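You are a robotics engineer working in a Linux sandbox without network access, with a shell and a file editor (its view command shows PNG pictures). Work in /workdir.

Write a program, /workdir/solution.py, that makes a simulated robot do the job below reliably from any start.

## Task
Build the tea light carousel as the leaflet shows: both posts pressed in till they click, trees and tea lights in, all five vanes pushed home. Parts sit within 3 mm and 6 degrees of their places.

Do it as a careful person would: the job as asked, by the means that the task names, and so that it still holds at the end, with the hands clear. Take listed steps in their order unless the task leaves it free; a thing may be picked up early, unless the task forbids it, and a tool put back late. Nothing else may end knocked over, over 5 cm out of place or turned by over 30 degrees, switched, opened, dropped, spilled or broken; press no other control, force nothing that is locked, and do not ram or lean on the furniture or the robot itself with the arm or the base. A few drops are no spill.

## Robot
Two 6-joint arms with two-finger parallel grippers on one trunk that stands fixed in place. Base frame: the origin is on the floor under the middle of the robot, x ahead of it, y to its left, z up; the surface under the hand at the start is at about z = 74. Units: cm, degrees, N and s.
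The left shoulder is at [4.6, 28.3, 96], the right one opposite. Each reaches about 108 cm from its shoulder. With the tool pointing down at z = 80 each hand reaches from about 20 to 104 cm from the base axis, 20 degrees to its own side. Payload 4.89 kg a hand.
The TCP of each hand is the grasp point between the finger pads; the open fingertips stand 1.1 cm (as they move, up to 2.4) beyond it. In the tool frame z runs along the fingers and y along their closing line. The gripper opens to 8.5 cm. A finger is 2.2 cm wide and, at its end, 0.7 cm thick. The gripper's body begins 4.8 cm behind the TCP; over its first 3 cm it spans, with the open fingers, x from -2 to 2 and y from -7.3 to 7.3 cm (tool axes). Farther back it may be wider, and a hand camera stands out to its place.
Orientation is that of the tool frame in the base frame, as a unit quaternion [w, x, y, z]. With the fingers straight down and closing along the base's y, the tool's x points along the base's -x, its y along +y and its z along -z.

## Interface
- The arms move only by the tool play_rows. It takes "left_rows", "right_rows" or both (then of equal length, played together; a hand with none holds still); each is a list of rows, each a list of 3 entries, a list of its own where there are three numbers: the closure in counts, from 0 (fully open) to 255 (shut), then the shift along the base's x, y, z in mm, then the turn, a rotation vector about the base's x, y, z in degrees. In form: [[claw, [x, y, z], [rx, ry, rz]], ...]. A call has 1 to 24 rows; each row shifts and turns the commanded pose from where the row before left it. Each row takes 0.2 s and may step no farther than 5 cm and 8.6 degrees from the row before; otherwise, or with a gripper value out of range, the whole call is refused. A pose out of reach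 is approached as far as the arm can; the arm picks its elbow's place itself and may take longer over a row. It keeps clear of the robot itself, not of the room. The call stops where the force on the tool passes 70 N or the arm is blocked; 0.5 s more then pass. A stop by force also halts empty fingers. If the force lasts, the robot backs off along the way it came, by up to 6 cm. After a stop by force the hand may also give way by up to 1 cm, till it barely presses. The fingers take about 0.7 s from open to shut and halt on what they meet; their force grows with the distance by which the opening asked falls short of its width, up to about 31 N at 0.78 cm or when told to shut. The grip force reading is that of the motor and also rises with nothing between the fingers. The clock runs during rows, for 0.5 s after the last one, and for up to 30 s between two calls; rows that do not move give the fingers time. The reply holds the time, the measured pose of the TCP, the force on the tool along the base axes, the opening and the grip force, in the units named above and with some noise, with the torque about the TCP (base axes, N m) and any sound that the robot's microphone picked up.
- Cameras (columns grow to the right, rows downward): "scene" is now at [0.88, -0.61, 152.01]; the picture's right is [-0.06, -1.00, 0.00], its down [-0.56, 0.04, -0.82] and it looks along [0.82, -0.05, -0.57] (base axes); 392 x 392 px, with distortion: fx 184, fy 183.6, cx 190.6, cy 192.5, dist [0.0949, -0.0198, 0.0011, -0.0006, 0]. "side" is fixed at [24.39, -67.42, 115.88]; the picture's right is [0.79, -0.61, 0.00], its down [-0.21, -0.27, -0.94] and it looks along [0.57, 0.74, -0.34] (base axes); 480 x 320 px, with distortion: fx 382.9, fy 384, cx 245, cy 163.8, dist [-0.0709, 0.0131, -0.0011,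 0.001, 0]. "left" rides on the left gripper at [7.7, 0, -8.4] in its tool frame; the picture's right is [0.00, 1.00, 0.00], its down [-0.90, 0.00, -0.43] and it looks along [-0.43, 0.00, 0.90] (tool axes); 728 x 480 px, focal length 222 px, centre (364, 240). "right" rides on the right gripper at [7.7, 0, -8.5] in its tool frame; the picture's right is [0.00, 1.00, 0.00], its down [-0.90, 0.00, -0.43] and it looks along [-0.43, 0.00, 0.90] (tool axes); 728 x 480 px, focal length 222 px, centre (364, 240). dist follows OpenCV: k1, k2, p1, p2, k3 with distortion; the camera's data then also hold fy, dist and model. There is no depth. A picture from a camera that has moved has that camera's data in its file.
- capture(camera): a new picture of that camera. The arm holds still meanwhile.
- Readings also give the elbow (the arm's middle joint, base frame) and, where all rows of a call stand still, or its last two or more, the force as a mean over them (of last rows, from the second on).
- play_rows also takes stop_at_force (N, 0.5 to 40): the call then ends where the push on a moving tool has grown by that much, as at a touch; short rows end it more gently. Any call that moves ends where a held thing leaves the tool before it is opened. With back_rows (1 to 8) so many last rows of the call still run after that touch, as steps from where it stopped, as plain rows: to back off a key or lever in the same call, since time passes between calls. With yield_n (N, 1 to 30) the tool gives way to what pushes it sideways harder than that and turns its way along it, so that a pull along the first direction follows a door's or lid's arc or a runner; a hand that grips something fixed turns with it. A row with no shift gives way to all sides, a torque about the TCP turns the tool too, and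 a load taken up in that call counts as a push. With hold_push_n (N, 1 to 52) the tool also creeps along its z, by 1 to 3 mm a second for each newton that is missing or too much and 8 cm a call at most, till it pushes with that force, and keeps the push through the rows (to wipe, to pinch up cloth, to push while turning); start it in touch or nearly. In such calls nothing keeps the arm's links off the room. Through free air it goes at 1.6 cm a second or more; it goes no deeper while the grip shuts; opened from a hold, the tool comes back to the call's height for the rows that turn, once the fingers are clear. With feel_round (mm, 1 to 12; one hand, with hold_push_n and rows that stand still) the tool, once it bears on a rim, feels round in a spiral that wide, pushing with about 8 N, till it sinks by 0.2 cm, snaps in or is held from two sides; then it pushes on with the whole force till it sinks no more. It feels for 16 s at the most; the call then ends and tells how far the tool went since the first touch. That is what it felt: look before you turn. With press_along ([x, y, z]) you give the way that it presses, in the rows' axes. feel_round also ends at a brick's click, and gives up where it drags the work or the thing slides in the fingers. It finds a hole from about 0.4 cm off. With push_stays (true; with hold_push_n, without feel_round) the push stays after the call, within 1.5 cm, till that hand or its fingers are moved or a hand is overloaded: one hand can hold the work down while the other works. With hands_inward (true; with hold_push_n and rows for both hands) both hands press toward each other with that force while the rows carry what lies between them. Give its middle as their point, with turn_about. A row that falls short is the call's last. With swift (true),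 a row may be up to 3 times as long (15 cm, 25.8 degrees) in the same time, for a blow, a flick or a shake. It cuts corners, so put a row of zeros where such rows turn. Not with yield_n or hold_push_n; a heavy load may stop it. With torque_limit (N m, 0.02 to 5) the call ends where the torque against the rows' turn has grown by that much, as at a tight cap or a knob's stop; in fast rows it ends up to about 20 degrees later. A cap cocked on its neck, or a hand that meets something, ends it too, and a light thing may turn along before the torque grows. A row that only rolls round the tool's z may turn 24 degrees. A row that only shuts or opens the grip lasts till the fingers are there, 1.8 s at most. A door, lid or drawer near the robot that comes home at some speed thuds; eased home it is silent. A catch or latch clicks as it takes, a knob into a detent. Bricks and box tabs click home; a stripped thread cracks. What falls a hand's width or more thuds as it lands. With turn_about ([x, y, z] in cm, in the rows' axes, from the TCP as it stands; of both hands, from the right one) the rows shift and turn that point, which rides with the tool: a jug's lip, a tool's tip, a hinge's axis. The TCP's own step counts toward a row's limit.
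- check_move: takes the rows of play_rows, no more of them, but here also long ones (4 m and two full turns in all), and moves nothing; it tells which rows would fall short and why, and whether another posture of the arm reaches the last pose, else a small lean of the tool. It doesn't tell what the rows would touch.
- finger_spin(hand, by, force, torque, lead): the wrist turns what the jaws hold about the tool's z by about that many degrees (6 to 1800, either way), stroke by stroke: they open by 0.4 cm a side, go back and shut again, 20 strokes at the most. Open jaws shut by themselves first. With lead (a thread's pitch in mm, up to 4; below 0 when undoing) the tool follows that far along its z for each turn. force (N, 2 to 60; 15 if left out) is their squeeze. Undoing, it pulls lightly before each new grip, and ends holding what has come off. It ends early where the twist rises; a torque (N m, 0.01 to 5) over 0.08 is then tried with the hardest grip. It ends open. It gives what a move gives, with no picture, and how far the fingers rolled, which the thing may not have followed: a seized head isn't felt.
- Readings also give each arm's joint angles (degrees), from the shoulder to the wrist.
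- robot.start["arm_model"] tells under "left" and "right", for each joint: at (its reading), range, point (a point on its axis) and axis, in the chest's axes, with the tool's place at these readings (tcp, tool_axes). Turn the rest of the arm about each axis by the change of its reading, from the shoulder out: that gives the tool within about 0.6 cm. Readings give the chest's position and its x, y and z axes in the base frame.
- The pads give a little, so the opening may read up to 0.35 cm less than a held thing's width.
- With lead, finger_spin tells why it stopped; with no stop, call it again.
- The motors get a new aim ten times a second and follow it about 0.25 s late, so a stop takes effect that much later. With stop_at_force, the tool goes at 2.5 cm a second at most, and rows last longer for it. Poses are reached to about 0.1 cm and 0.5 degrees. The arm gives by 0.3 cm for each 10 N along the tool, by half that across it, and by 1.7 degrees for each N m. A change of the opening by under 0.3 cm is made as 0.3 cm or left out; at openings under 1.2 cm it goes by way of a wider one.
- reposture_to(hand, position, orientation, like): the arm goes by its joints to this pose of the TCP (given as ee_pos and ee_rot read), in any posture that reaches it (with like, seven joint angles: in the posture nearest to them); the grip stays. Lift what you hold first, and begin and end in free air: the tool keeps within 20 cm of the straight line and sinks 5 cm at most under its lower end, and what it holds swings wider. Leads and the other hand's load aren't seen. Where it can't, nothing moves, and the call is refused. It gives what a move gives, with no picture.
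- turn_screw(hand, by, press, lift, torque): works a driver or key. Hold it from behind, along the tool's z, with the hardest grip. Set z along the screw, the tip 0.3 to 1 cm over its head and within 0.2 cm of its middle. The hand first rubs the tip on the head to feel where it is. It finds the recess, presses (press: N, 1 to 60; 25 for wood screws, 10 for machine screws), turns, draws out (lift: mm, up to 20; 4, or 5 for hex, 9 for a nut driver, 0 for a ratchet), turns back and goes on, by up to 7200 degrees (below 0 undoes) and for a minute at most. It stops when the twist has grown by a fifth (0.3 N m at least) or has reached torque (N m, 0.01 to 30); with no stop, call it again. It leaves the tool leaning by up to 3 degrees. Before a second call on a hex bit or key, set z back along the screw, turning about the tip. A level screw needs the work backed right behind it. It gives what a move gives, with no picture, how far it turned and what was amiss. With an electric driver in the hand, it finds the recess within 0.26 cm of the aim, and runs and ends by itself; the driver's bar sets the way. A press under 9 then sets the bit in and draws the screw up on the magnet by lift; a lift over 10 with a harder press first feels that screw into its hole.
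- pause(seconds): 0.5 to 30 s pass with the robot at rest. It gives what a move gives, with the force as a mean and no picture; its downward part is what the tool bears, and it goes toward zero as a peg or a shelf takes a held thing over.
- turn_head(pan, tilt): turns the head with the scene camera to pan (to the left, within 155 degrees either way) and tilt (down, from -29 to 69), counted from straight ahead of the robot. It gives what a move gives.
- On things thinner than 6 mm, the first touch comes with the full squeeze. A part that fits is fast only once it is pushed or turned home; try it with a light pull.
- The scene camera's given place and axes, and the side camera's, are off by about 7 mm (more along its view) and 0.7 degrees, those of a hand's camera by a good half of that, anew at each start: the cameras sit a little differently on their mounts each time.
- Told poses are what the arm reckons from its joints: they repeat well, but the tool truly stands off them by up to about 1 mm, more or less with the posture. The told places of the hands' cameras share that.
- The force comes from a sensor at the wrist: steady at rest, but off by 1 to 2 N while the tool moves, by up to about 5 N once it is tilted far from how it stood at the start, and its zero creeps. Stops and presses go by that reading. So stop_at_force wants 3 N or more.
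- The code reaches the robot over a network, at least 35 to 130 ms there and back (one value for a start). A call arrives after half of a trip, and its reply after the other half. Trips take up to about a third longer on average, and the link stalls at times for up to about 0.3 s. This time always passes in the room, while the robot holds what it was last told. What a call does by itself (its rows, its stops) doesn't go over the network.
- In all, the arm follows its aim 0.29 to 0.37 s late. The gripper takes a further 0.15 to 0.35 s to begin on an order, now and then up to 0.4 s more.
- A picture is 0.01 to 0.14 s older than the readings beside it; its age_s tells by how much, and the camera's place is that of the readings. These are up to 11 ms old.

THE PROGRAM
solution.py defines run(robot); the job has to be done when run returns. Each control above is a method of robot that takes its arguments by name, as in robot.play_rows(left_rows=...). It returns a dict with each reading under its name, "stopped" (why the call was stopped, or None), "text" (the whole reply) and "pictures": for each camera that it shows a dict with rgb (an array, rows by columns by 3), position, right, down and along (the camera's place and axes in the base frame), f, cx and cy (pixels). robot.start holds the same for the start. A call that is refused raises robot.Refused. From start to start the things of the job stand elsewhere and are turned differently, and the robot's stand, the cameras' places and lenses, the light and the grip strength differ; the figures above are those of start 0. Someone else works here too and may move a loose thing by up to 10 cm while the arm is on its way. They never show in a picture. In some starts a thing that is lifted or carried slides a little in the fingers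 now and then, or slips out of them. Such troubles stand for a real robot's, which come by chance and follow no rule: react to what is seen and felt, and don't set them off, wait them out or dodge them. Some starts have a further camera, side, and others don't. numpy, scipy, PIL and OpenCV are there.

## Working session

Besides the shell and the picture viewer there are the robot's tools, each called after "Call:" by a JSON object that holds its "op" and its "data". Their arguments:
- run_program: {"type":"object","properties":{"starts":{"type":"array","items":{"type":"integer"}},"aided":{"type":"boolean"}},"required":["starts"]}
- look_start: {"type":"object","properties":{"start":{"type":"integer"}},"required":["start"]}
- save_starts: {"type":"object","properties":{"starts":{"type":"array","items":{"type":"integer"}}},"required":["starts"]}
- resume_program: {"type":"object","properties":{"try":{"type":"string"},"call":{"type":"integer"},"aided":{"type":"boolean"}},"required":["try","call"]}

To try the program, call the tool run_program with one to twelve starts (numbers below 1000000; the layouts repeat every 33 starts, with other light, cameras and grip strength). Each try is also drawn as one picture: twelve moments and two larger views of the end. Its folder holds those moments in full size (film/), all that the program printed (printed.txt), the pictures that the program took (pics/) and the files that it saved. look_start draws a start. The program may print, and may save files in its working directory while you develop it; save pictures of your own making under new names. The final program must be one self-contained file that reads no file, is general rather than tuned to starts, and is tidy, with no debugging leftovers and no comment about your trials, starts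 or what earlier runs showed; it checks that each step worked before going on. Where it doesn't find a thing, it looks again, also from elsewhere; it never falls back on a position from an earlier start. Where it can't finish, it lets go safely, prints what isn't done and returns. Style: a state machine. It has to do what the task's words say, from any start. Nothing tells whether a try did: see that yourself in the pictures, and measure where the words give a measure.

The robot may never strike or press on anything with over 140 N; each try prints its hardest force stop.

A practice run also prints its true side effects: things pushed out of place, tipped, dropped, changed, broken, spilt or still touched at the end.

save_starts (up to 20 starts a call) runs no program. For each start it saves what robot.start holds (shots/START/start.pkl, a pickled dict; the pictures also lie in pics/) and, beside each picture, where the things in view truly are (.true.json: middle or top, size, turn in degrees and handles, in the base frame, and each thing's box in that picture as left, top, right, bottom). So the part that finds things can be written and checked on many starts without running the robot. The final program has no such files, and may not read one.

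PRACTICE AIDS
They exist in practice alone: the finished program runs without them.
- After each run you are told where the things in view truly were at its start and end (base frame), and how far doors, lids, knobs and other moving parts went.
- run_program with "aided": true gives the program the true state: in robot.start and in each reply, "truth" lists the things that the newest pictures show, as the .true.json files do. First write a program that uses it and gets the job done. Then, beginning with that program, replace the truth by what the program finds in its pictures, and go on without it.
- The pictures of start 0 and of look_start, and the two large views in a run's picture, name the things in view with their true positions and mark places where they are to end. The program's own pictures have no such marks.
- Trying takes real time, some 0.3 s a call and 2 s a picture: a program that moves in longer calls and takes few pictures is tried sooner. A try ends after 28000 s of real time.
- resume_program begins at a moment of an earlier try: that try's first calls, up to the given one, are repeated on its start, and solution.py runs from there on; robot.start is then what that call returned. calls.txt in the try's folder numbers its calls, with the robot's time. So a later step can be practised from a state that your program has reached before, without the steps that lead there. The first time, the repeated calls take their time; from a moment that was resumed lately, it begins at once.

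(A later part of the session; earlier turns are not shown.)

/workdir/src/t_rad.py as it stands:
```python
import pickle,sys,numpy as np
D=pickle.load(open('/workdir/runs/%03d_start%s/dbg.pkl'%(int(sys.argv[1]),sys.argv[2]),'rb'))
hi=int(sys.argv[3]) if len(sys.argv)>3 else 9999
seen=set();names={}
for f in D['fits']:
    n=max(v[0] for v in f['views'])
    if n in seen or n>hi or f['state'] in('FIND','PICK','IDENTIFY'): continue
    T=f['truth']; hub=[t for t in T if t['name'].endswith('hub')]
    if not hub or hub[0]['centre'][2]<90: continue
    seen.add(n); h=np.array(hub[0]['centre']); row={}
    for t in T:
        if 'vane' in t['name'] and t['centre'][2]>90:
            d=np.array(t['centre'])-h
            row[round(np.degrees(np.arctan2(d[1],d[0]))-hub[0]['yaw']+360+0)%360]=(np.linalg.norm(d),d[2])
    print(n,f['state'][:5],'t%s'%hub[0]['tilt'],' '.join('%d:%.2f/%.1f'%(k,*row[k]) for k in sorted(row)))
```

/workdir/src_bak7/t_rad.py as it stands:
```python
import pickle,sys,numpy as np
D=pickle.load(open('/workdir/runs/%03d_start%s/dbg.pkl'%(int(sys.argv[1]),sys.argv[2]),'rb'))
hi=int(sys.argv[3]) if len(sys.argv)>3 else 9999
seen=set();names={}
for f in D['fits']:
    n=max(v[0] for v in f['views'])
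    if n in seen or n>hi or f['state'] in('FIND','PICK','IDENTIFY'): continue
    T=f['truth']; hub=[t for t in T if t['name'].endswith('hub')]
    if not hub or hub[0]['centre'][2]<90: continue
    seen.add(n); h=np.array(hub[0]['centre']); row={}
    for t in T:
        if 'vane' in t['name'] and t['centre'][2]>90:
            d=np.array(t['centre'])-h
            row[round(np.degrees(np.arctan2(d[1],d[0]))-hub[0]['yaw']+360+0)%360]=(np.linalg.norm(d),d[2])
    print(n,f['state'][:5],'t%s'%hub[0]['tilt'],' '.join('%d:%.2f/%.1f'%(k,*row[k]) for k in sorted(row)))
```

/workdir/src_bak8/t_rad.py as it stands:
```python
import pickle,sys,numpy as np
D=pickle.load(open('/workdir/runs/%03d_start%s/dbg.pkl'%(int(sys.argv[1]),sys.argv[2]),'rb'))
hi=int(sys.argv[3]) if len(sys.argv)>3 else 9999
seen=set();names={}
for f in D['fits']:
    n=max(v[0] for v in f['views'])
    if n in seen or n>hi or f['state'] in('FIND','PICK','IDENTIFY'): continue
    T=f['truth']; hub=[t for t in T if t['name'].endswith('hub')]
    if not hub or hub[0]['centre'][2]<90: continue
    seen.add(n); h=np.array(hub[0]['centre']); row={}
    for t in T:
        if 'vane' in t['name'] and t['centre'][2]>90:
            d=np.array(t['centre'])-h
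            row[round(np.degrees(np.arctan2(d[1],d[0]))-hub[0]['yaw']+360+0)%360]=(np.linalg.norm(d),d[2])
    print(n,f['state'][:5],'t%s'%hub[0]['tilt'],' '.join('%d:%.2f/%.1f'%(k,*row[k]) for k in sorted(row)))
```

Call:
{"op": "run_program", "data": {"starts": [16,17,18,19,20,21], "aided": true}}

```text
start 16: the program ran to its end; ended at 1655 s after 833 calls; force stops 0; side effects: none; picture: runs/048_start16/film.png
truly, at the start (base frame, cm): carousel turntable middle [74.4, 19.0, 76.8], turned -90.0 degrees; wooden tree middle [77.4, 36.0, 77.5], turned 42.0 degrees; beeswax tea light middle [64.3, -12.6, 75.7], turned 2.0 degrees; wooden tree middle [74.4, 27.6, 77.5], turned 37.0 degrees; beeswax tea light middle [65.0, -35.3, 75.7], turned 81.0 degrees; carousel bridge middle [63.9, 6.2, 75.4], turned -81.0 degrees; carousel spindle middle [90.4, 26.0, 82.4], turned -90.0 degrees; carousel hub middle [78.4, -16.5, 75.9], turned -90.0 degrees; carousel vane middle [89.7, -17.5, 75.7], turned 0.0 degrees; carousel vane middle [89.7, -24.5, 75.7], turned 0.0 degrees; carousel vane middle [89.7, -31.5, 75.7], turned 0.0 degrees; carousel vane middle [78.7, -24.5, 75.7], turned 0.0 degrees; carousel vane middle [78.7, -31.5, 75.7], turned 0.0 degrees; carousel post middle [90.4, 33.0, 81.7], turned -90.0 degrees; carousel post middle [90.4, 19.0, 81.7], turned -90.0 degrees; carousel base middle [83.9, 0.0, 76.4], turned -90.0 degrees
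truly, at the end (base frame, cm): carousel turntable middle [84.0, 0.1, 78.6], turned -86.0 degrees; wooden tree middle [83.8, 3.0, 80.5], turned 17.0 degrees; beeswax tea light middle [90.8, 0.2, 77.7], turned 3.0 degrees; wooden tree middle [84.2, -2.7, 80.5], turned 10.0 degrees; beeswax tea light middle [77.0, 0.1, 77.7], turned 118.0 degrees; carousel bridge middle [83.9, 0.2, 88.4], turned -90.0 degrees; carousel spindle middle [83.9, 0.2, 86.2], turned -141.0 degrees; carousel hub middle [83.7, 0.3, 93.4], turned 60.0 degrees; carousel vane middle [78.7, -1.8, 93.1], turned -158.0 degrees; carousel vane middle [84.1, -5.2, 93.2], turned -86.0 degrees; carousel vane middle [88.9, -0.9, 93.3], turned -14.0 degrees; carousel vane middle [86.5, 4.9, 93.2], turned 58.0 degrees; carousel vane middle [80.2, 4.4, 93.1], turned 130.0 degrees; carousel post middle [84.0, -7.1, 82.4], turned -113.0 degrees; carousel post middle [83.9, 7.3, 82.4], turned -102.0 degrees
miss turntable; miss post; miss post; miss vane; miss vane; miss vane; ALIGN: the hub is not where it was
the carousel is built
calls 833 sim 1654 real 4334

start 17: the program ran to its end; ended at 1620 s after 780 calls; force stops 0; side effects: none; picture: runs/048_start17/film.png
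truly, at the start (base frame, cm): carousel turntable middle [81.9, 17.6, 76.5], turned 47.0 degrees; wooden tree middle [70.3, 31.8, 77.5], turned 95.0 degrees; beeswax tea light middle [64.4, -27.1, 75.7], turned 60.0 degrees; wooden tree middle [72.7, 27.5, 77.5], turned -126.0 degrees; beeswax tea light middle [67.3, -33.1, 75.7], turned -176.0 degrees; carousel bridge middle [62.5, -0.9, 75.1], turned -96.0 degrees; carousel spindle middle [90.4, 26.0, 82.4], turned -90.0 degrees; carousel hub middle [73.1, -17.5, 75.9], turned -42.0 degrees; carousel vane middle [89.7, -17.5, 75.7], turned 0.0 degrees; carousel vane middle [89.7, -24.5, 75.7], turned 0.0 degrees; carousel vane middle [89.7, -31.5, 75.7], turned 0.0 degrees; carousel vane middle [78.7, -24.5, 75.7], turned 0.0 degrees; carousel vane middle [78.7, -31.5, 75.7], turned 0.0 degrees; carousel post middle [90.4, 33.0, 81.7], turned -90.0 degrees; carousel post middle [90.4, 19.0, 81.7], turned -90.0 degrees; carousel project board middle [80.4, 0.0, 75.1], turned -90.0 degrees
truly, at the end (base frame, cm): carousel turntable middle [84.0, 0.1, 78.6], turned 75.0 degrees; wooden tree middle [83.2, -2.7, 80.5], turned 59.0 degrees; beeswax tea light middle [77.1, 0.0, 77.7], turned 84.0 degrees; wooden tree middle [84.7, 2.9, 80.5], turned -158.0 degrees; beeswax tea light middle [90.9, 0.1, 77.7], turned -154.0 degrees; carousel bridge middle [84.0, 0.0, 88.4], turned -90.0 degrees; carousel spindle middle [84.1, 0.0, 86.2], turned -141.0 degrees; carousel hub middle [84.2, -0.2, 93.4], turned 133.0 degrees; carousel vane middle [89.5, -1.2, 93.1], turned -12.0 degrees; carousel vane middle [84.8, -5.6, 93.1], turned -85.0 degrees; carousel vane middle [79.3, -2.4, 93.3], turned -156.0 degrees; carousel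 vane middle [86.9, 4.5, 93.2], turned 60.0 degrees; carousel vane middle [80.6, 3.8, 93.4], turned 132.0 degrees; carousel post middle [84.0, -7.1, 82.4], turned -114.0 degrees; carousel post middle [84.0, 7.3, 82.4], turned -102.0 degrees
miss tree; miss spindle; miss spindle; miss spindle; miss spindle; miss spindle; miss vane; the carousel is built
calls 780 sim 1620 real 4450

start 18: the program ran to its end; ended at 1921 s after 924 calls; force stops 0; side effects: none; picture: runs/048_start18/film.png
truly, at the start (base frame, cm): carousel turntable middle [83.5, 28.1, 76.5], turned -4.0 degrees; wooden tree middle [78.4, 52.9, 74.9], turned 157.0 degrees; beeswax tea light middle [67.3, -6.4, 75.7], turned -146.0 degrees; wooden tree middle [73.5, 38.1, 77.5], turned -137.0 degrees; beeswax tea light middle [79.9, -29.4, 74.8], turned 166.0 degrees; carousel bridge middle [67.9, 10.0, 75.4], turned -90.0 degrees; carousel spindle middle [90.4, 36.0, 82.4], turned -90.0 degrees; carousel hub middle [75.5, -4.7, 75.9], turned 8.0 degrees; carousel vane middle [89.7, -7.5, 75.7], turned 0.0 degrees; carousel vane middle [89.7, -14.5, 75.7], turned 0.0 degrees; carousel vane middle [89.7, -21.5, 75.7], turned 0.0 degrees; carousel vane middle [78.7, -14.5, 75.7], turned 0.0 degrees; carousel vane middle [78.7, -21.5, 75.7], turned 0.0 degrees; carousel post middle [90.4, 43.0, 81.7], turned -90.0 degrees; carousel post middle [90.4, 29.0, 81.7], turned -90.0 degrees
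truly, at the end (base frame, cm): carousel turntable middle [83.6, 9.8, 78.6], turned -90.0 degrees; wooden tree middle [83.6, 12.7, 80.5], turned -1.0 degrees; beeswax tea light middle [90.5, 9.6, 77.7], turned -136.0 degrees; wooden tree middle [83.6, 7.0, 80.5], turned -169.0 degrees; beeswax tea light middle [76.5, 9.9, 77.7], turned -123.0 degrees; carousel bridge middle [83.5, 9.8, 88.4], turned -92.0 degrees; carousel spindle middle [83.6, 9.7, 86.2], turned 157.0 degrees; carousel hub middle [83.7, 9.6, 93.4], turned -157.0 degrees; carousel vane middle [88.9, 8.2, 93.1], turned -15.0 degrees; carousel vane middle [84.0, 4.2, 93.1], turned -87.0 degrees; carousel vane middle [78.6, 7.6, 93.2], turned -159.0 degrees; carousel vane middle [86.5, 14.1, 93.3], turned 57.0 degrees; carousel vane middle [80.2, 13.7, 93.3], turned 129.0 degrees; carousel post middle [83.3, 2.6, 82.4], turned -115.0 degrees; carousel post middle [83.7, 17.0, 82.4], turned -104.0 degrees
miss spindle; miss spindle; miss spindle; miss spindle; miss spindle; miss spindle; miss spindle; miss spindle; miss spindle; miss spindle; miss spindle; miss spindle; miss spindle; CHECK: the spindle is not in its place
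FIND: the spindle is not where it was
CHOOSE: no spindle was found
CHOOSE: no spindle was found
miss spindle; miss spindle; miss hub; miss hub; the carousel is built
calls 924 sim 1921 real 4869

start 19: the program ran to its end; ended at 1330 s after 733 calls; force stops 0; side effects: none; picture: runs/048_start19/film.png
truly, at the start (base frame, cm): carousel turntable middle [74.4, 24.0, 76.8], turned -90.0 degrees; wooden tree middle [76.5, 39.5, 77.5], turned -144.0 degrees; beeswax tea light middle [62.2, -2.5, 75.3], turned 150.0 degrees; wooden tree middle [78.3, 31.6, 77.5], turned -154.0 degrees; beeswax tea light middle [65.6, -22.8, 75.7], turned -90.0 degrees; carousel bridge middle [67.9, 5.0, 75.4], turned -90.0 degrees; carousel spindle middle [90.4, 31.0, 82.4], turned -90.0 degrees; carousel hub middle [74.3, -12.2, 75.9], turned 151.0 degrees; carousel vane middle [89.7, -12.5, 75.7], turned 0.0 degrees; carousel vane middle [89.7, -19.5, 75.7], turned 0.0 degrees; carousel vane middle [89.7, -26.5, 75.7], turned 0.0 degrees; carousel vane middle [78.7, -19.5, 75.7], turned 0.0 degrees; carousel vane middle [78.7, -26.5, 75.7], turned 0.0 degrees; carousel post middle [90.4, 38.0, 81.7], turned -90.0 degrees; carousel post middle [90.4, 24.0, 81.7], turned -90.0 degrees
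truly, at the end (base frame, cm): carousel turntable middle [83.8, 5.2, 78.6], turned -85.0 degrees; wooden tree middle [83.6, 8.0, 80.5], turned -164.0 degrees; beeswax tea light middle [76.8, 5.2, 77.7], turned 152.0 degrees; wooden tree middle [80.3, 4.2, 79.6], turned -87.0 degrees; beeswax tea light middle [90.7, 5.1, 77.7], turned -63.0 degrees; carousel bridge middle [83.8, 5.2, 88.4], turned -90.0 degrees; carousel spindle middle [83.8, 5.2, 86.2], turned -155.0 degrees; carousel hub middle [73.0, 12.6, 77.5], turned -102.0 degrees; carousel vane middle [89.7, -12.5, 75.7], turned 0.0 degrees; carousel vane middle [78.5, 0.1, 77.3], turned -97.0 degrees; carousel vane middle [67.1, -4.0, 75.0], turned 0.0 degrees; carousel vane middle [73.3, 16.8, 75.0], turned 115.0 degrees; carousel vane middle [72.5, 3.5, 75.0], turned 115.0 degrees; carousel post middle [83.9, -2.0, 82.4], turned -114.0 degrees; carousel post middle [83.8, 12.4, 82.4], turned -102.0 degrees; carousel base middle [83.8, 5.2, 76.4], turned -90.0 degrees
miss light; miss hub; miss vane; miss vane; miss vane; ALIGN: the hub is not where it was
miss vane; miss vane; ALIGN: the hub is not where it was
CHECK: the vane is not in its place
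AIM: the hub is not where it was
too long
calls 733 sim 1330 real 3557

start 20: the program ran to its end; ended at 1421 s after 729 calls; force stops 0; side effects: none; picture: runs/048_start20/film.png
truly, at the start (base frame, cm): carousel turntable middle [74.4, 19.0, 76.8], turned -90.0 degrees; wooden tree middle [95.6, 35.1, 77.5], turned 140.0 degrees; beeswax tea light middle [65.8, 12.4, 75.7], turned -160.0 degrees; wooden tree middle [82.5, 19.7, 75.8], turned 166.0 degrees; beeswax tea light middle [67.4, -33.8, 75.7], turned -111.0 degrees; carousel bridge middle [68.0, -7.4, 75.4], turned 108.0 degrees; carousel spindle middle [90.4, 26.0, 82.4], turned -90.0 degrees; carousel hub middle [80.4, -16.6, 75.9], turned -172.0 degrees; carousel vane middle [89.7, -17.5, 75.7], turned 0.0 degrees; carousel vane middle [89.7, -24.5, 75.7], turned 0.0 degrees; carousel vane middle [89.7, -31.5, 75.7], turned 0.0 degrees; carousel vane middle [78.7, -24.5, 75.7], turned 0.0 degrees; carousel vane middle [78.7, -31.5, 75.7], turned 0.0 degrees; carousel post middle [90.4, 33.0, 81.7], turned -90.0 degrees; carousel post middle [90.4, 19.0, 81.7], turned -90.0 degrees
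truly, at the end (base frame, cm): carousel turntable middle [83.9, 0.0, 78.6], turned -85.0 degrees; wooden tree middle [84.1, -2.9, 80.5], turned 139.0 degrees; beeswax tea light middle [90.9, 0.1, 77.7], turned -172.0 degrees; wooden tree middle [83.6, 2.9, 80.5], turned -91.0 degrees; beeswax tea light middle [77.0, 0.1, 77.7], turned -87.0 degrees; carousel bridge middle [84.0, 0.0, 88.4], turned 90.0 degrees; carousel spindle middle [84.0, 0.1, 86.2], turned 141.0 degrees; carousel hub middle [84.2, 0.2, 93.4], turned -13.0 degrees; carousel vane middle [89.5, -1.1, 93.1], turned -15.0 degrees; carousel vane middle [79.2, -1.9, 93.4], turned -158.0 degrees; carousel vane middle [84.6, -5.3, 93.2], turned -87.0 degrees; carousel vane middle [80.7, 4.3, 93.2], turned 130.0 degrees; carousel vane middle [87.0, 4.8, 93.1], turned 58.0 degrees; carousel post middle [83.9, -7.2, 82.4], turned -114.0 degrees; carousel post middle [83.9, 7.2, 82.4], turned -102.0 degrees
miss light; PICK: the spindle is no longer there
the carousel is built
calls 729 sim 1421 real 3630

start 21: the program ran to its end; ended at 1685 s after 895 calls; force stops 0; side effects: none; picture: runs/048_start21/film.png
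truly, at the start (base frame, cm): carousel turntable middle [74.4, 24.0, 76.8], turned -90.0 degrees; wooden tree middle [83.7, 43.3, 76.6], turned 79.0 degrees; beeswax tea light middle [62.5, 3.3, 75.4], turned -88.0 degrees; wooden tree middle [82.1, 23.7, 77.5], turned -79.0 degrees; beeswax tea light middle [68.3, -29.0, 75.7], turned -128.0 degrees; carousel bridge middle [67.9, 5.0, 75.4], turned -90.0 degrees; carousel spindle middle [90.4, 31.0, 82.4], turned -90.0 degrees; carousel hub middle [81.2, -9.9, 75.9], turned -96.0 degrees; carousel vane middle [89.7, -12.5, 75.7], turned 0.0 degrees; carousel vane middle [89.7, -19.5, 75.7], turned 0.0 degrees; carousel vane middle [89.7, -26.5, 75.7], turned 0.0 degrees; carousel vane middle [78.7, -19.5, 75.7], turned 0.0 degrees; carousel vane middle [78.7, -26.5, 75.7], turned 0.0 degrees; carousel post middle [90.4, 38.0, 81.7], turned -90.0 degrees; carousel post middle [90.4, 24.0, 81.7], turned -90.0 degrees
truly, at the end (base frame, cm): carousel turntable middle [83.8, 5.2, 78.6], turned -84.0 degrees; wooden tree middle [83.5, 8.1, 80.5], turned 75.0 degrees; beeswax tea light middle [90.7, 5.3, 77.7], turned -88.0 degrees; wooden tree middle [84.1, 2.3, 80.5], turned -93.0 degrees; beeswax tea light middle [76.9, 5.2, 77.7], turned -102.0 degrees; carousel bridge middle [83.8, 5.1, 88.4], turned -89.0 degrees; carousel spindle middle [83.7, 5.1, 86.2], turned 165.0 degrees; carousel hub middle [83.6, 4.9, 93.4], turned 60.0 degrees; carousel vane middle [88.9, 3.7, 93.2], turned -14.0 degrees; carousel vane middle [84.1, -0.5, 93.1], turned -86.0 degrees; carousel vane middle [78.7, 2.9, 93.1], turned -158.0 degrees; carousel vane middle [86.5, 9.5, 93.3], turned 58.0 degrees; carousel vane middle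 [80.2, 9.0, 93.2], turned 130.0 degrees; carousel post middle [83.9, -2.0, 82.4], turned -113.0 degrees; carousel post middle [83.8, 12.4, 82.4], turned -101.0 degrees
miss tree; miss light; miss light; miss light; miss light; miss light; miss light; miss light; miss light; miss light; miss light; miss light; miss light; miss light; miss light; miss light; miss light; miss light; miss hub; miss hub; miss vane; miss vane; miss vane; ALIGN: the hub is not where it was
the carousel is built
calls 895 sim 1685 real 4566
```

```bash
cd /workdir/src; cat lg.sh; for s in 16 17 18 20 21; do python3 t_rad.py 048 $s; done; grep -n '!!!\|TURN_HUB' ../runs/048_start19/log.txt | head -40; ls ../runs/048_start19 | head -20
```

```text
# lg.sh RUN START FROM TO [pattern to drop]
awk -v a=$3 -v b=$4 '/^#/{n=substr($1,2)+0} n>=a&&n<=b' /workdir/runs/$(printf %03d $1)_start$2/log.txt | grep -v -E "${5:-^$}" | sed -e 's/ true / T/' -e 's/  */ /g' -e 's/\[ /[/g' -e 's/ sim[0-9]* real[0-9]*//' -e 's/stopped in row \([0-9]*\).*/STOP\1/' | awk '/^#/{printf "%s ", $0; next}{print}' | cut -c1-${6:-170}
358 ALIGN t1 
367 CHECK t0 
371 AIM t0 
384 ALIGN t0 0:7.74/-0.1
411 CHECK t4 0:5.43/-0.5
415 AIM t4 0:5.43/-0.5
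429 ALIGN t4 0:5.43/-0.5 71:7.83/-0.2
460 CHECK t5 0:5.44/-0.6 71:5.44/-0.5
465 AIM t5 0:5.44/-0.6 71:5.44/-0.5
479 ALIGN t5 0:5.44/-0.6 71:5.44/-0.5 145:7.74/0.0
503 ALIGN t6 71:5.33/-0.4 148:8.02/0.1 359:5.38/-0.7
525 ALIGN t7 70:5.40/-0.4 147:7.77/-0.1 359:5.41/-0.9
547 ALIGN t10 70:5.39/-0.3 147:7.83/-0.2 359:5.44/-1.1
550 ALIGN t10 70:5.39/-0.3 359:5.44/-1.1
564 AIM t9 0:5.42/-1.0 72:5.49/-0.6
577 ALIGN t8 71:5.41/-0.6 144:7.61/0.7 359:5.45/-0.9
604 CHECK t5 70:5.42/-0.6 143:5.27/-0.2 358:5.44/-0.5
610 AIM t5 70:5.42/-0.6 143:5.27/-0.2 358:5.44/-0.5
623 ALIGN t5 70:5.42/-0.6 143:5.27/-0.2 217:7.80/0.7 358:5.44/-0.5
652 CHECK t3 71:5.44/-0.6 143:5.36/-0.3 216:5.34/0.0 359:5.49/-0.3
656 AIM t3 71:5.44/-0.6 143:5.36/-0.3 216:5.34/0.0 359:5.49/-0.3
669 ALIGN t4 71:5.44/-0.6 142:5.40/-0.4 215:5.40/0.0 289:7.83/0.3 359:5.49/-0.3
698 CHECK t0 71:5.72/-0.3 143:5.59/-0.3 216:5.41/-0.2 290:5.47/-0.1 359:5.84/-0.4
702 INSPE t0 71:5.72/-0.3 143:5.59/-0.3 216:5.41/-0.2 290:5.47/-0.1 359:5.84/-0.4
706 INSPE t0 71:5.72/-0.3 143:5.59/-0.3 216:5.41/-0.2 290:5.47/-0.1 359:5.84/-0.4
730 GAUGE t1 70:5.64/-0.3 143:5.62/-0.4 215:5.41/-0.3 288:5.50/-0.1 358:5.69/-0.1
752 GAUGE t2 0:5.40/0.0 71:5.67/-0.3 144:5.59/-0.4 216:5.52/-0.3 288:5.48/-0.2
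777 GAUGE t1 70:5.38/-0.1 142:5.66/-0.2 215:5.51/-0.3 286:5.52/-0.4 358:5.36/-0.2
803 GAUGE t2 71:5.41/-0.2 144:5.29/0.0 216:5.42/-0.2 287:5.59/-0.4 359:5.50/-0.3
832 GAUGE t1 70:5.40/-0.3 143:5.43/-0.3 214:5.52/-0.2 287:5.34/-0.1 359:5.39/-0.2
387 ALIGN t0 
396 CHECK t1 
401 AIM t1 
414 ALIGN t1 289:7.70/-0.1
443 CHECK t4 289:5.43/-0.5
447 AIM t4 289:5.43/-0.5
460 ALIGN t4 0:7.83/-0.2 289:5.43/-0.5
492 CHECK t4 1:5.36/-0.4 287:5.55/-0.6
496 AIM t4 1:5.36/-0.4 287:5.55/-0.6
509 ALIGN t4 1:5.36/-0.4 71:7.83/0.2 287:5.55/-0.6
540 CHECK t6 71:5.39/-0.1 287:5.55/-0.6 359:5.43/-0.7
544 AIM t6 71:5.39/-0.1 287:5.55/-0.6 359:5.43/-0.7
558 ALIGN t6 71:5.39/-0.1 144:7.77/0.7 287:5.55/-0.6 359:5.43/-0.7
581 ALIGN t6 70:5.45/-0.2 146:7.81/0.5 288:5.55/-0.5 359:5.51/-0.7
624 CHECK t4 0:5.56/-0.7 72:5.53/-0.4 144:5.39/0.1 288:5.69/-0.4
628 AIM t4 0:5.56/-0.7 72:5.53/-0.4 144:5.39/0.1 288:5.69/-0.4
642 ALIGN t4 71:5.45/-0.5 144:5.33/0.1 216:7.70/0.4 288:5.79/-0.4 359:5.57/-0.7
670 CHECK t1 70:5.68/-0.3 143:5.41/-0.2 217:5.41/-0.1 286:5.76/-0.3 358:5.67/-0.4
674 INSPE t1 70:5.68/-0.3 143:5.41/-0.2 217:5.41/-0.1 286:5.76/-0.3 358:5.67/-0.4
678 INSPE t1 70:5.68/-0.3 143:5.41/-0.2 217:5.41/-0.1 286:5.76/-0.3 358:5.67/-0.4
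706 GAUGE t1 69:5.71/-0.4 143:5.41/-0.3 216:5.38/-0.1 287:5.50/-0.1 358:5.78/-0.3
730 GAUGE t1 70:5.77/-0.3 142:5.41/-0.3 215:5.30/-0.3 287:5.35/-0.1 359:5.62/-0.1
754 GAUGE t1 71:5.37/-0.1 142:5.53/-0.2 214:5.44/-0.3 286:5.39/-0.3 358:5.61/-0.3
779 GAUGE t2 71:5.37/-0.1 143:5.44/-0.3 216:5.40/-0.3 287:5.42/-0.2 359:5.38/0.0
609 ALIGN t0 
615 ALIGN t0 
621 ALIGN t0 
630 CHECK t0 
636 AIM t0 
649 ALIGN t0 217:7.72/0.0
680 CHECK t4 215:5.36/-0.5
684 AIM t4 215:5.36/-0.5
697 ALIGN t4 215:5.36/-0.5 289:7.74/-0.2
728 CHECK t5 215:5.47/-0.5 287:5.36/-0.5
732 AIM t5 215:5.47/-0.5 287:5.36/-0.5
745 ALIGN t5 0:7.77/0.2 216:5.43/-0.5 287:5.44/-0.5
776 CHECK t6 214:5.44/-0.6 288:5.45/-0.7 359:5.42/-0.1
780 AIM t6 214:5.44/-0.6 288:5.45/-0.7 359:5.42/-0.1
793 ALIGN t5 71:7.74/0.7 214:5.44/-0.6 288:5.45/-0.7 359:5.42/-0.1
823 CHECK t5 0:5.38/-0.6 71:5.33/0.1 215:5.47/-0.3 287:5.47/-0.8
827 AIM t5 0:5.38/-0.6 71:5.33/0.1 215:5.47/-0.3 287:5.47/-0.8
840 ALIGN t6 0:5.38/-0.6 71:5.33/0.1 144:7.69/0.7 215:5.47/-0.3 287:5.47/-0.8
867 CHECK t1 71:5.30/-0.1 144:5.28/0.0 216:5.50/-0.2 287:5.56/-0.3 359:5.42/-0.3
871 INSPE t1 71:5.30/-0.1 144:5.28/0.0 216:5.50/-0.2 287:5.56/-0.3 359:5.42/-0.3
875 INSPE t1 71:5.30/-0.1 144:5.28/0.0 216:5.50/-0.2 287:5.56/-0.3 359:5.42/-0.3
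900 GAUGE t2 71:5.41/-0.3 144:5.32/-0.1 216:5.33/-0.1 287:5.50/-0.2 359:5.42/-0.3
923 GAUGE t1 70:5.42/-0.3 142:5.39/-0.3 215:5.30/-0.1 287:5.39/-0.1 358:5.48/-0.2
389 ALIGN t1 
398 CHECK t0 
402 AIM t0 
415 ALIGN t0 73:7.85/-0.2
444 CHECK t5 71:5.35/-0.6
449 AIM t5 71:5.35/-0.6
462 ALIGN t5 71:5.35/-0.6 144:7.63/-0.2
496 CHECK t5 70:5.54/-0.6 145:5.63/-0.5
500 AIM t5 70:5.54/-0.6 145:5.63/-0.5
513 ALIGN t5 70:5.54/-0.6 145:5.63/-0.5 216:7.72/0.2
540 CHECK t5 71:5.35/-0.4 143:5.74/-0.8 217:5.39/-0.1
544 AIM t5 71:5.35/-0.4 143:5.74/-0.8 217:5.39/-0.1
557 ALIGN t5 71:5.35/-0.4 143:5.74/-0.8 217:5.39/-0.1 287:7.78/0.6
585 CHECK t5 70:5.50/-0.3 143:5.71/-0.9 215:5.44/-0.5 289:5.32/0.2
589 AIM t5 70:5.50/-0.3 143:5.71/-0.9 215:5.44/-0.5 289:5.32/0.2
602 ALIGN t5 0:7.63/0.5 71:5.40/-0.3 143:5.71/-0.9 215:5.44/-0.5 288:5.39/0.2
628 CHECK t1 0:5.47/0.0 69:5.63/-0.3 141:5.87/-0.5 214:5.42/-0.3 287:5.40/-0.1
633 INSPE t1 0:5.47/0.0 69:5.63/-0.3 141:5.87/-0.5 214:5.42/-0.3 287:5.40/-0.1
637 INSPE t1 0:5.47/0.0 69:5.63/-0.3 141:5.87/-0.5 214:5.42/-0.3 287:5.40/-0.1
672 GAUGE t1 70:5.61/-0.3 142:5.28/-0.1 215:5.54/-0.2 287:5.41/-0.3 359:5.42/-0.3
700 GAUGE t2 73:5.35/0.0 142:5.44/-0.2 214:5.49/-0.4 287:5.42/-0.4 359:5.44/-0.2
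728 GAUGE t1 72:5.39/-0.3 143:5.39/-0.2 216:5.42/0.0 287:5.52/-0.2 359:5.47/-0.3
454 ALIGN t0 
460 ALIGN t0 
466 ALIGN t0 
475 CHECK t0 
479 AIM t0 
492 ALIGN t0 1:7.87/-0.2
518 CHECK t4 0:5.41/-0.5
522 AIM t4 0:5.41/-0.5
535 ALIGN t4 0:5.35/-0.5 73:7.80/-0.3
565 CHECK t5 72:5.28/-0.4 359:5.42/-0.6
569 AIM t5 72:5.28/-0.4 359:5.42/-0.6
582 ALIGN t5 71:5.34/-0.4 146:7.77/0.3 359:5.42/-0.6
611 CHECK t5 70:5.42/-0.6 143:5.41/-0.2 359:5.42/-0.4
615 AIM t5 70:5.42/-0.6 143:5.41/-0.2 359:5.42/-0.4
628 ALIGN t5 0:5.42/-0.4 71:5.42/-0.6 144:5.41/-0.2 217:7.73/0.5
651 ALIGN t6 70:5.51/-0.7 143:5.32/-0.2 219:7.92/0.4 359:5.45/-0.5
673 ALIGN t8 0:5.47/-0.6 72:5.45/-0.9 144:5.39/-0.2 221:7.77/0.2
695 ALIGN t12 72:5.45/-1.3 144:5.39/-0.2 220:7.88/-0.1 359:5.40/-0.9
698 ALIGN t12 72:5.45/-1.3 144:5.39/-0.2 359:5.40/-0.9
710 AIM t10 72:5.41/-1.1 144:5.40/-0.3 358:5.38/-0.7
723 ALIGN t10 71:5.48/-1.1 144:5.32/-0.3 219:7.67/1.2 359:5.48/-0.7
755 CHECK t3 71:5.45/-0.5 142:5.38/-0.3 215:5.32/0.0 359:5.44/-0.2
759 AIM t3 71:5.45/-0.5 142:5.38/-0.3 215:5.32/0.0 359:5.44/-0.2
773 ALIGN t3 0:5.44/-0.2 71:5.46/-0.5 143:5.39/-0.4 216:5.32/0.0 289:7.83/0.2
807 CHECK t0 69:5.64/-0.3 142:5.51/-0.2 215:5.30/-0.2 288:5.38/-0.1 358:5.57/-0.3
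811 INSPE t0 69:5.64/-0.3 142:5.51/-0.2 215:5.30/-0.2 288:5.38/-0.1 358:5.57/-0.3
815 INSPE t0 69:5.64/-0.3 142:5.51/-0.2 215:5.30/-0.2 288:5.38/-0.1 358:5.57/-0.3
843 GAUGE t2 70:5.44/-0.1 142:5.47/-0.2 215:5.31/-0.3 288:5.42/-0.3 359:5.61/-0.2
864 GAUGE t2 70:5.40/-0.1 143:5.39/0.0 214:5.41/-0.2 287:5.37/-0.3 358:5.58/-0.3
894 GAUGE t1 70:5.33/-0.2 142:5.30/-0.3 215:5.43/-0.3 287:5.44/-0.2 358:5.44/-0.1
128:  !!! MISS light
293:  !!! MISS hub
338:#395 TURN_HUB sim794 real1872
393:#448 TURN_HUB sim878 real2127
445:  !!! MISS vane
470:  !!! MISS vane
498:  !!! MISS vane
502:  !!! SETBACK in ALIGN 1
515:  !!! SETBACK in RELEASE 2
555:  !!! MISS vane
580:  !!! MISS vane
584:  !!! SETBACK in ALIGN 3
596:  !!! SETBACK in RELEASE 4
652:#684 TURN_HUB sim1240 real3304
672:  !!! SETBACK in CHECK 5
685:  !!! SETBACK in AIM 6
calls.txt
dbg.pkl
film
film.png
log.txt
pics
printed.txt
solution.py
v004.png
v007.png
v009.png
v011.png
v013.png
v015.png
v017.png
v019.png
v022.png
v024.png
v026.png
v028.png
```

View /workdir/runs/048_start19/film.png

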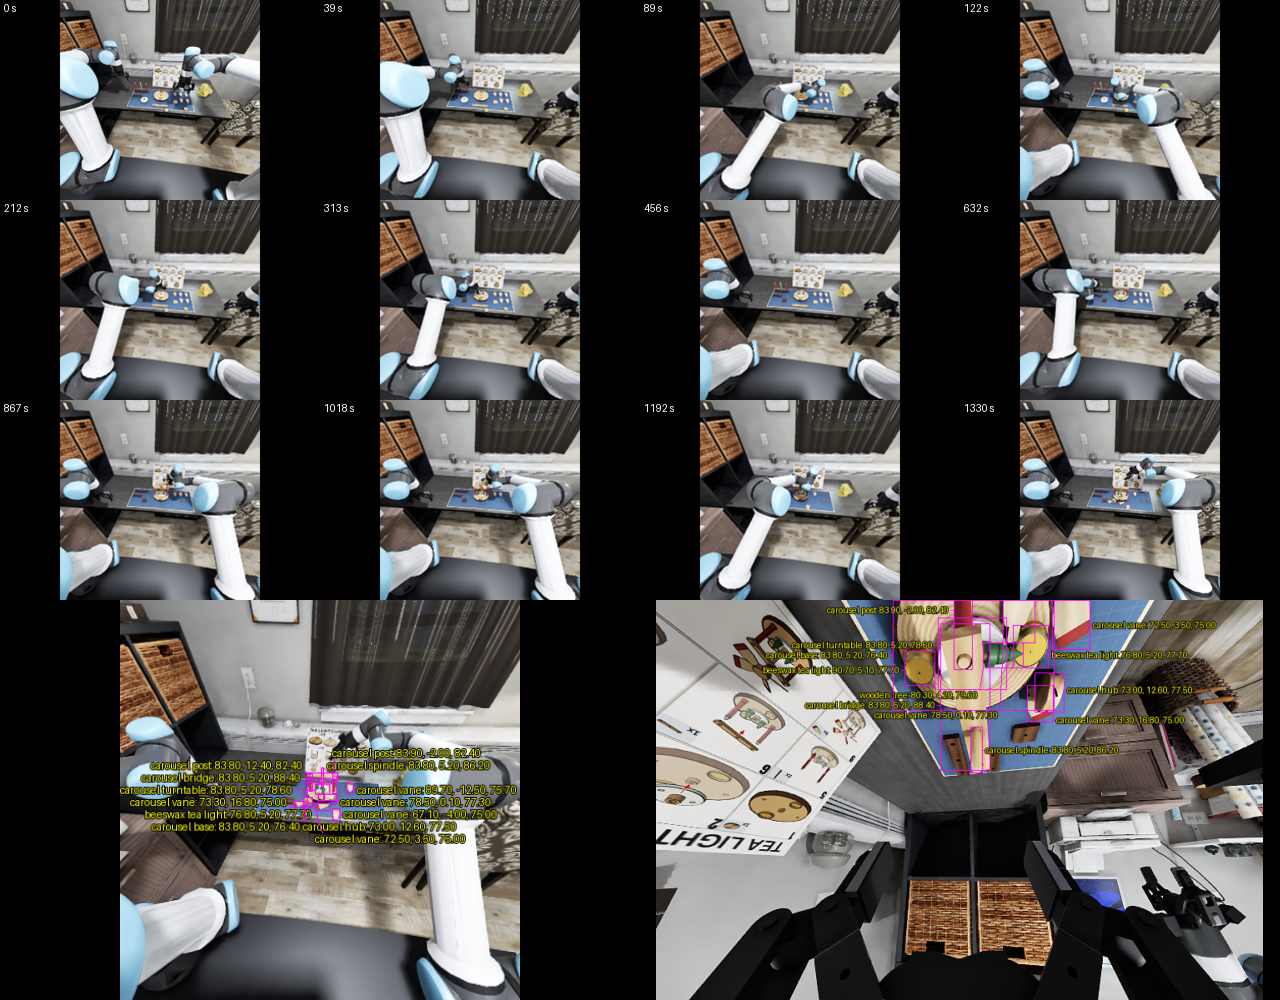

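```bash
cd /workdir/src; bash lg.sh 48 19 440 550 '^$' 150; python3 t_rad.py 048 19
```

```text
#448 TURN_HUB  #449 r 24 [80.02, -0.98, 94.87] [0.3, -0.9, 0.2] w 3.6 
 #450 r 7 [78.6, 0.16, 94.85] [0.4, -0.79, 1.08] w 3.6 
 #451 r 3 [78.7, 0.25, 94.89] [-0.24, -1.03, 0.21] w 3.6 
 #452 r 3 [78.75, 0.32, 94.85] [-0.79, -2.09, 1.58] w 3.6 
 #453 r 5 [78.48, 0.08, 94.84] [0.5, 0.5, 1.1] w 3.6 
#453 RELEASE #456 CHECK  f152 best base+3 v[458, 460] s0.64 [83.91 5.05 76.42] t0.2 y0 d[0.01 0.03 0.09] r0.2 T[83.9 5. 76.4] t0 y-90.0
 f153 best hub+2 v[458, 460] s0.50 [83.84 5.04 93.41] t5.0 y-59 d[-0.08 0.04 -0.03] r5.1 T[83.8 5. 93.4] t5 y86.0
 f154 best hub v[458, 460] s0.71 [83.84 5.03 93.39] t4.3 y-59 d[-0. -0.01 -0.02] r2.2 T[83.8 5. 93.4] t5 y86.0
 f155 fit vane v[458, 460] s0.76 [80.24 0.71 92.94] t33.7 y-129 d[-0.07 -0.3 -0.02] r2.9 T[80.2 0.7 93. ] t35 y-129.0
 f156 settle vane v[458, 460] s0.76 [80.23 0.7 92.94] t33.6 y-129 d[-0.08 -0.31 -0.03] r3.2 T[80.2 0.7 93. ] t35 y-129.0
#460 CHOOSE  plan right vane [89.65 -26.52 75.77] -> [84.5 3.95 93.45] cost 0.8 pitch 6
#460 AIM  f157 best base+3 v[462, 464] s0.69 [83.95 5.12 76.34] t0.2 y0 d[0.04 0.07 -0.08] r0.0 T[83.9 5. 76.4] t0 y-90.0
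 f158 best hub+2 v[462, 464] s0.52 [83.87 5.03 93.37] t4.7 y-58 d[-0.01 -0.06 0.06] r0.9 T[83.8 5. 93.4] t5 y86.0
 f159 best hub v[462, 464] s0.61 [83.83 5.06 93.35] t4.9 y-58 d[-0.04 0.02 -0.02] r1.2 T[83.8 5. 93.4] t5 y86.0
#464 FIND  f160 settle vane v[466, 468] s0.86 [89.7 -26.5 75.81] t2.0 y-0 d[0.05 0.01 0.04] r2.3 T[89.7 -26.5 75.7] t0 y0.0
#468 PICK  f161 fit vane v[470] s0.86 [89.63 -26.49 75.9 ] t1.5 y-0 d[-0.07 0.01 0.08] r0.8 T[89.7 -26.5 75.7] t0 y0.0
 f162 fit vane v[466, 468, 470] s0.86 [89.68 -26.5 75.82] t1.9 y-0 d[-0.01 0.01 0.01] r0.1 T[89.7 -26.5 75.7] t0 y0.0
 f163 fit vane v[474] s0.65 [89.63 -26.46 78.33] t2.0 y-0 d[-0.04 0. 0.04] r0.4 T[89.7 -26.5 78.3] t1 y0.0
#474 TRANSPORT #475 ALIGN  f164 fit vane v[477] s0.75 [87.86 -1.48 93.73] t33.7 y-57 d[0.02 -0.06 0.02] r1.5 T[87.9 -1.5 93.7] t33 y-58.0
 f165 best hub v[477] s0.55 [83.81 5.06 93.35] t4.9 y-58 d[-0.02 0. 0.01] r0.1 T[83.8 5. 93.4] t5 y86.0
 target [87.24 -2.4 95.28] way [0.53 -0.85 0.05]
#477 INSERT  #478 r 5 [87.32, -2.62, 95.35] [-0.85, -0.77, -0.78] w 3.6 
 #479 r 3 [87.3, -2.53, 95.36] [-0.89, -0.64, -0.63] w 3.6 
 #480 r 3 [87.19, -2.43, 95.36] [-0.28, -1.19, -1.0] w 3.6 
 #481 r 3 [87.06, -2.25, 95.36] [-0.39, -0.8, -0.42] w 3.6 
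 #482 r 3 [87.06, -2.15, 95.36] [-0.1, -1.77, -0.65] w 3.6 
 #483 r 3 [87.06, -2.15, 95.36] [-0.1, -1.78, -0.67] w 3.6 
 #484 r 3 [86.95, -2.17, 95.43] [0.6, -2.35, -1.3] w 3.6 
 #485 r 3 [86.95, -2.17, 95.43] [0.56, -2.35, -1.34] w 3.6 
 #486 r 3 [86.97, -2.17, 95.53] [0.2, -1.53, -1.13] w 3.6 
 #487 r 3 [86.99, -2.14, 95.51] [0.37, -2.42, -0.96] w 3.6 
 #488 r 3 [86.99, -2.05, 95.61] [0.62, -3.31, -1.25] w 3.6 
 #489 r 3 [86.98, -2.05, 95.61] [0.64, -3.57, -1.23] w 3.6 
 #490 r 3 [87.0, -2.04, 95.7] [-0.05, -2.99, -1.35] w 3.6 
 #491 r 3 [87.0, -2.04, 95.7] [-0.14, -2.85, -1.21] w 3.6 
 #492 r 3 [86.93, -2.1, 95.79] [0.19, -2.51, -1.22] w 3.6 
 #493 r 3 [86.95, -2.06, 95.89] [-0.17, -2.2, -1.6] w 3.6 
 #494 r 3 [86.97, -2.06, 95.97] [-0.5, -1.04, -1.72] w 3.6 
 #495 r 3 [86.9, -1.99, 96.0] [0.53, -2.46, -0.69] w 3.6 
 #496 r 3 [86.9, -1.98, 95.99] [0.87, -2.83, -0.7] w 3.6 
 #497 r 3 [86.91, -1.98, 96.05] [0.1, -2.13, -1.65] w 3.6 
 #498 r 6 [87.69, -3.16, 96.13] [-1.42, -0.21, -0.81] w 3.6 
 !!! MISS vane
#498 ALIGN  f166 fit vane v[500] s0.77 [87.84 -1.43 93.7 ] t34.2 y-58 d[0.01 -0.01 -0. ] r0.1 T[87.9 -1.4 93.6] t34 y-60.0
 f167 best hub v[500] s0.49 [83.69 5.26 93.35] t4.9 y-58 d[-0.14 0.21 0.01] r0.0 T[83.6 5.2 93.4] t6 y85.0
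 target [87.1 -2.19 95.29] way [0.53 -0.85 0.05]
#500 INSERT  #501 r 5 [87.22, -2.37, 95.2] [-1.09, -1.12, -0.87] w 3.6 
 #502 r 3 [87.11, -2.31, 95.21] [-0.76, -1.5, -0.65] w 3.6 
 #503 r 3 [87.12, -2.22, 95.19] [-0.99, -1.34, -0.8] w 3.6 
 #504 r 3 [86.97, -2.04, 95.18] [-0.33, -3.02, -1.31] w 3.6 
 #505 r 3 [86.97, -2.03, 95.18] [-0.04, -3.19, -1.43] w 3.6 
 #506 r 3 [86.98, -2.06, 95.26] [-0.81, -2.65, -1.75] w 3.6 
 #507 r 3 [87.01, -2.07, 95.35] [-0.76, -2.49, -1.71] w 3.6 
 #508 r 3 [87.01, -2.07, 95.35] [-0.83, -2.35, -1.65] w 3.6 
 #509 r 3 [86.94, -2.02, 95.37] [0.17, -3.31, -1.74] w 3.6 
 #510 r 3 [86.95, -2.0, 95.42] [-0.32, -3.72, -2.2] w 3.6 
 #511 r 3 [86.95, -2.01, 95.43] [-0.39, -3.82, -2.07] w 3.6 
 #512 r 3 [86.92, -2.02, 95.55] [-0.26, -3.15, -1.8] w 3.6 
 #513 r 3 [86.92, -2.02, 95.56] [-0.27, -3.15, -1.66] w 3.6 
 #514 r 3 [86.94, -1.95, 95.63] [-0.21, -3.25, -1.5] w 3.6 
 #515 r 3 [86.98, -1.99, 95.75] [-0.08, -2.58, -1.8] w 3.6 
 #516 r 3 [86.98, -2.0, 95.75] [-0.14, -2.54, -1.62] w 3.6 
 #517 r 3 [86.94, -2.02, 95.89] [-0.22, -3.02, -2.34] w 3.6 
 #518 r 3 [86.94, -2.02, 95.89] [-0.33, -2.81, -2.03] w 3.6 
 #519 r 5 [87.56, -2.96, 95.98] [-1.46, -0.51, -1.46] w 3.6 
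 !!! MISS vane
#519 ALIGN  f168 fit vane v[521] s0.77 [87.76 -1.24 93.7 ] t34.1 y-58 d[0. -0. -0.] r0.1 T[87.8 -1.2 93.6] t34 y-60.0
 f169 best hub v[521] s0.40 [83.9 5.28 93.35] t4.9 y-58 d[0.07 0.23 0. ] r0.0 T[83.6 5.2 93.6] t7 y84.0
 target [87.24 -2.4 95.29] way [0.53 -0.85 0.05]
#521 INSERT  #522 r 5 [87.5, -2.57, 95.34] [-1.56, -1.81, -0.83] w 3.6 
 #523 r 3 [87.37, -2.38, 95.35] [-0.74, -1.36, -0.84] w 3.6 
 #524 r 3 [87.26, -2.3, 95.35] [-1.37, -1.42, -0.51] w 3.6 
 #525 r 3 [87.25, -2.2, 95.23] [-1.5, -1.9, -0.56] w 3.6 
 #526 r 3 [87.13, -2.13, 95.22] [-1.4, -1.73, -0.72] w 3.6 
 #527 r 3 [87.05, -2.02, 95.23] [-0.12, -3.23, -1.03] w 3.6 
 #528 r 3 [87.09, -1.95, 95.28] [0.26, -3.33, -1.43] w 3.6 
 #529 r 3 [87.11, -1.97, 95.38] [-0.63, -2.36, -1.42] w 3.6 
 #530 r 3 [87.04, -1.96, 95.36] [0.24, -3.11, -1.51] w 3.6 
 #531 r 3 [87.04, -1.96, 95.36] [0.29, -3.09, -1.56] w 3.6 
 #532 r 3 [87.08, -1.92, 95.44] [-0.15, -3.34, -1.78] w 3.6 
 #533 r 3 [86.98, -1.86, 95.52] [-0.11, -3.27, -1.92] w 3.6 
 #534 r 3 [87.03, -1.93, 95.62] [-0.26, -3.08, -2.1] w 3.6 
 #535 r 3 [87.03, -1.93, 95.63] [-0.27, -3.15, -1.93] w 3.6 
 #536 r 3 [87.08, -1.87, 95.73] [-0.29, -2.86, -1.36] w 3.6 
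 #537 r 3 [87.08, -1.87, 95.74] [-0.24, -2.92, -1.17] w 3.6 
 #538 r 3 [86.97, -1.92, 95.82] [0.04, -3.43, -1.24] w 3.6 
 #539 r 3 [87.02, -1.88, 95.92] [-0.02, -3.19, -0.71] w 3.6 
 #540 r 3 [87.02, -1.88, 95.93] [0.04, -3.18, -0.56] w 3.6 
 #541 r 3 [87.05, -1.89, 96.04] [-0.39, -2.36, -0.84] w 3.6 
 #542 r 3 [86.96, -1.87, 96.03] [-0.56, -3.08, -0.57] w 3.6 
 #543 r 6 [87.74, -3.07, 96.07] [-2.02, -0.73, -0.73] w 3.6 
 !!! MISS vane
#543 ALIGN  f170 fit vane v[545] s0.78 [87.85 -1.43 93.73] t33.8 y-58 d[-0.01 0. 0. ] r0.1 T[87.9 -1.4 93.7] t33 y-59.0
 f171 best hub v[545] s0.29 [83.72 5.34 93.35] t4.9 y-58 d[-0.11 0.29 -0. ] r0.0 T[83.5 5.3 93.9] t10 y83.0
 !!! SETBACK in ALIGN 1
#545 RECOVER #545 TRANSPORT #546 ALIGN  f172 fit vane v[548] s0.78 [66.89 -3.92 76.48] t1.5 y0 d[-0.1 0. 0.03] r1.6 T[67. -3.9 76.4] t3 y0.0
 target [68.67 -4.02 77.29] way [0. 0. 1.]
#548 INSERT  #549 r 5 [68.68, -4.03, 77.6] [-0.16, -0.19, 0.75] w 3.6 
 #550 r 3 [68.68, -4.0, 77.5] [-0.16, -0.49, 0.79] w 3.6 
 #551 r 3 [68.66, -4.0, 77.42] [-0.03, 0.07, 0.92] w 3.6 
 #552 r 3 [68.66, -4.01, 77.3] [0.38, -0.2, 1.41] w 3.6 
 #553 r 3 [68.66, -4.01, 77.3] [0.37, -0.21, 3.23] w 3.6 
346 ALIGN t0 
352 ALIGN t0 
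361 CHECK t0 
366 AIM t0 
379 ALIGN t0 71:7.55/-0.2
408 CHECK t5 72:5.36/-0.6
412 AIM t5 72:5.36/-0.6
425 ALIGN t5 72:5.35/-0.5 145:7.80/-0.3
460 CHECK t5 70:5.50/-0.6 144:5.62/-0.4
464 AIM t5 70:5.50/-0.6 144:5.62/-0.4
477 ALIGN t5 70:5.50/-0.6 144:5.62/-0.4 216:7.69/0.3
500 ALIGN t6 71:5.42/-0.7 143:5.70/-0.6 218:7.88/0.2
521 ALIGN t7 71:5.49/-0.9 143:5.62/-0.6 219:7.66/0.0
545 ALIGN t10 71:5.37/-1.2 143:5.70/-0.7 220:8.02/-0.2
548 ALIGN t10 71:5.37/-1.2 143:5.70/-0.7
560 AIM t10 71:5.35/-1.1 144:5.65/-0.8
573 ALIGN t10 71:5.35/-1.1 144:5.65/-0.8 216:7.59/0.6
596 ALIGN t12 71:5.48/-1.3 143:5.67/-0.4 216:7.67/0.5
617 ALIGN t19 73:5.44/-2.0 145:5.69/-0.6 219:7.80/0.4
621 ALIGN t19 73:5.44/-2.0 145:5.69/-0.6
633 AIM t19 72:5.44/-1.9 145:5.70/-0.7
647 ALIGN t18 70:5.41/-1.9 145:5.59/-0.9 215:7.69/1.8
```

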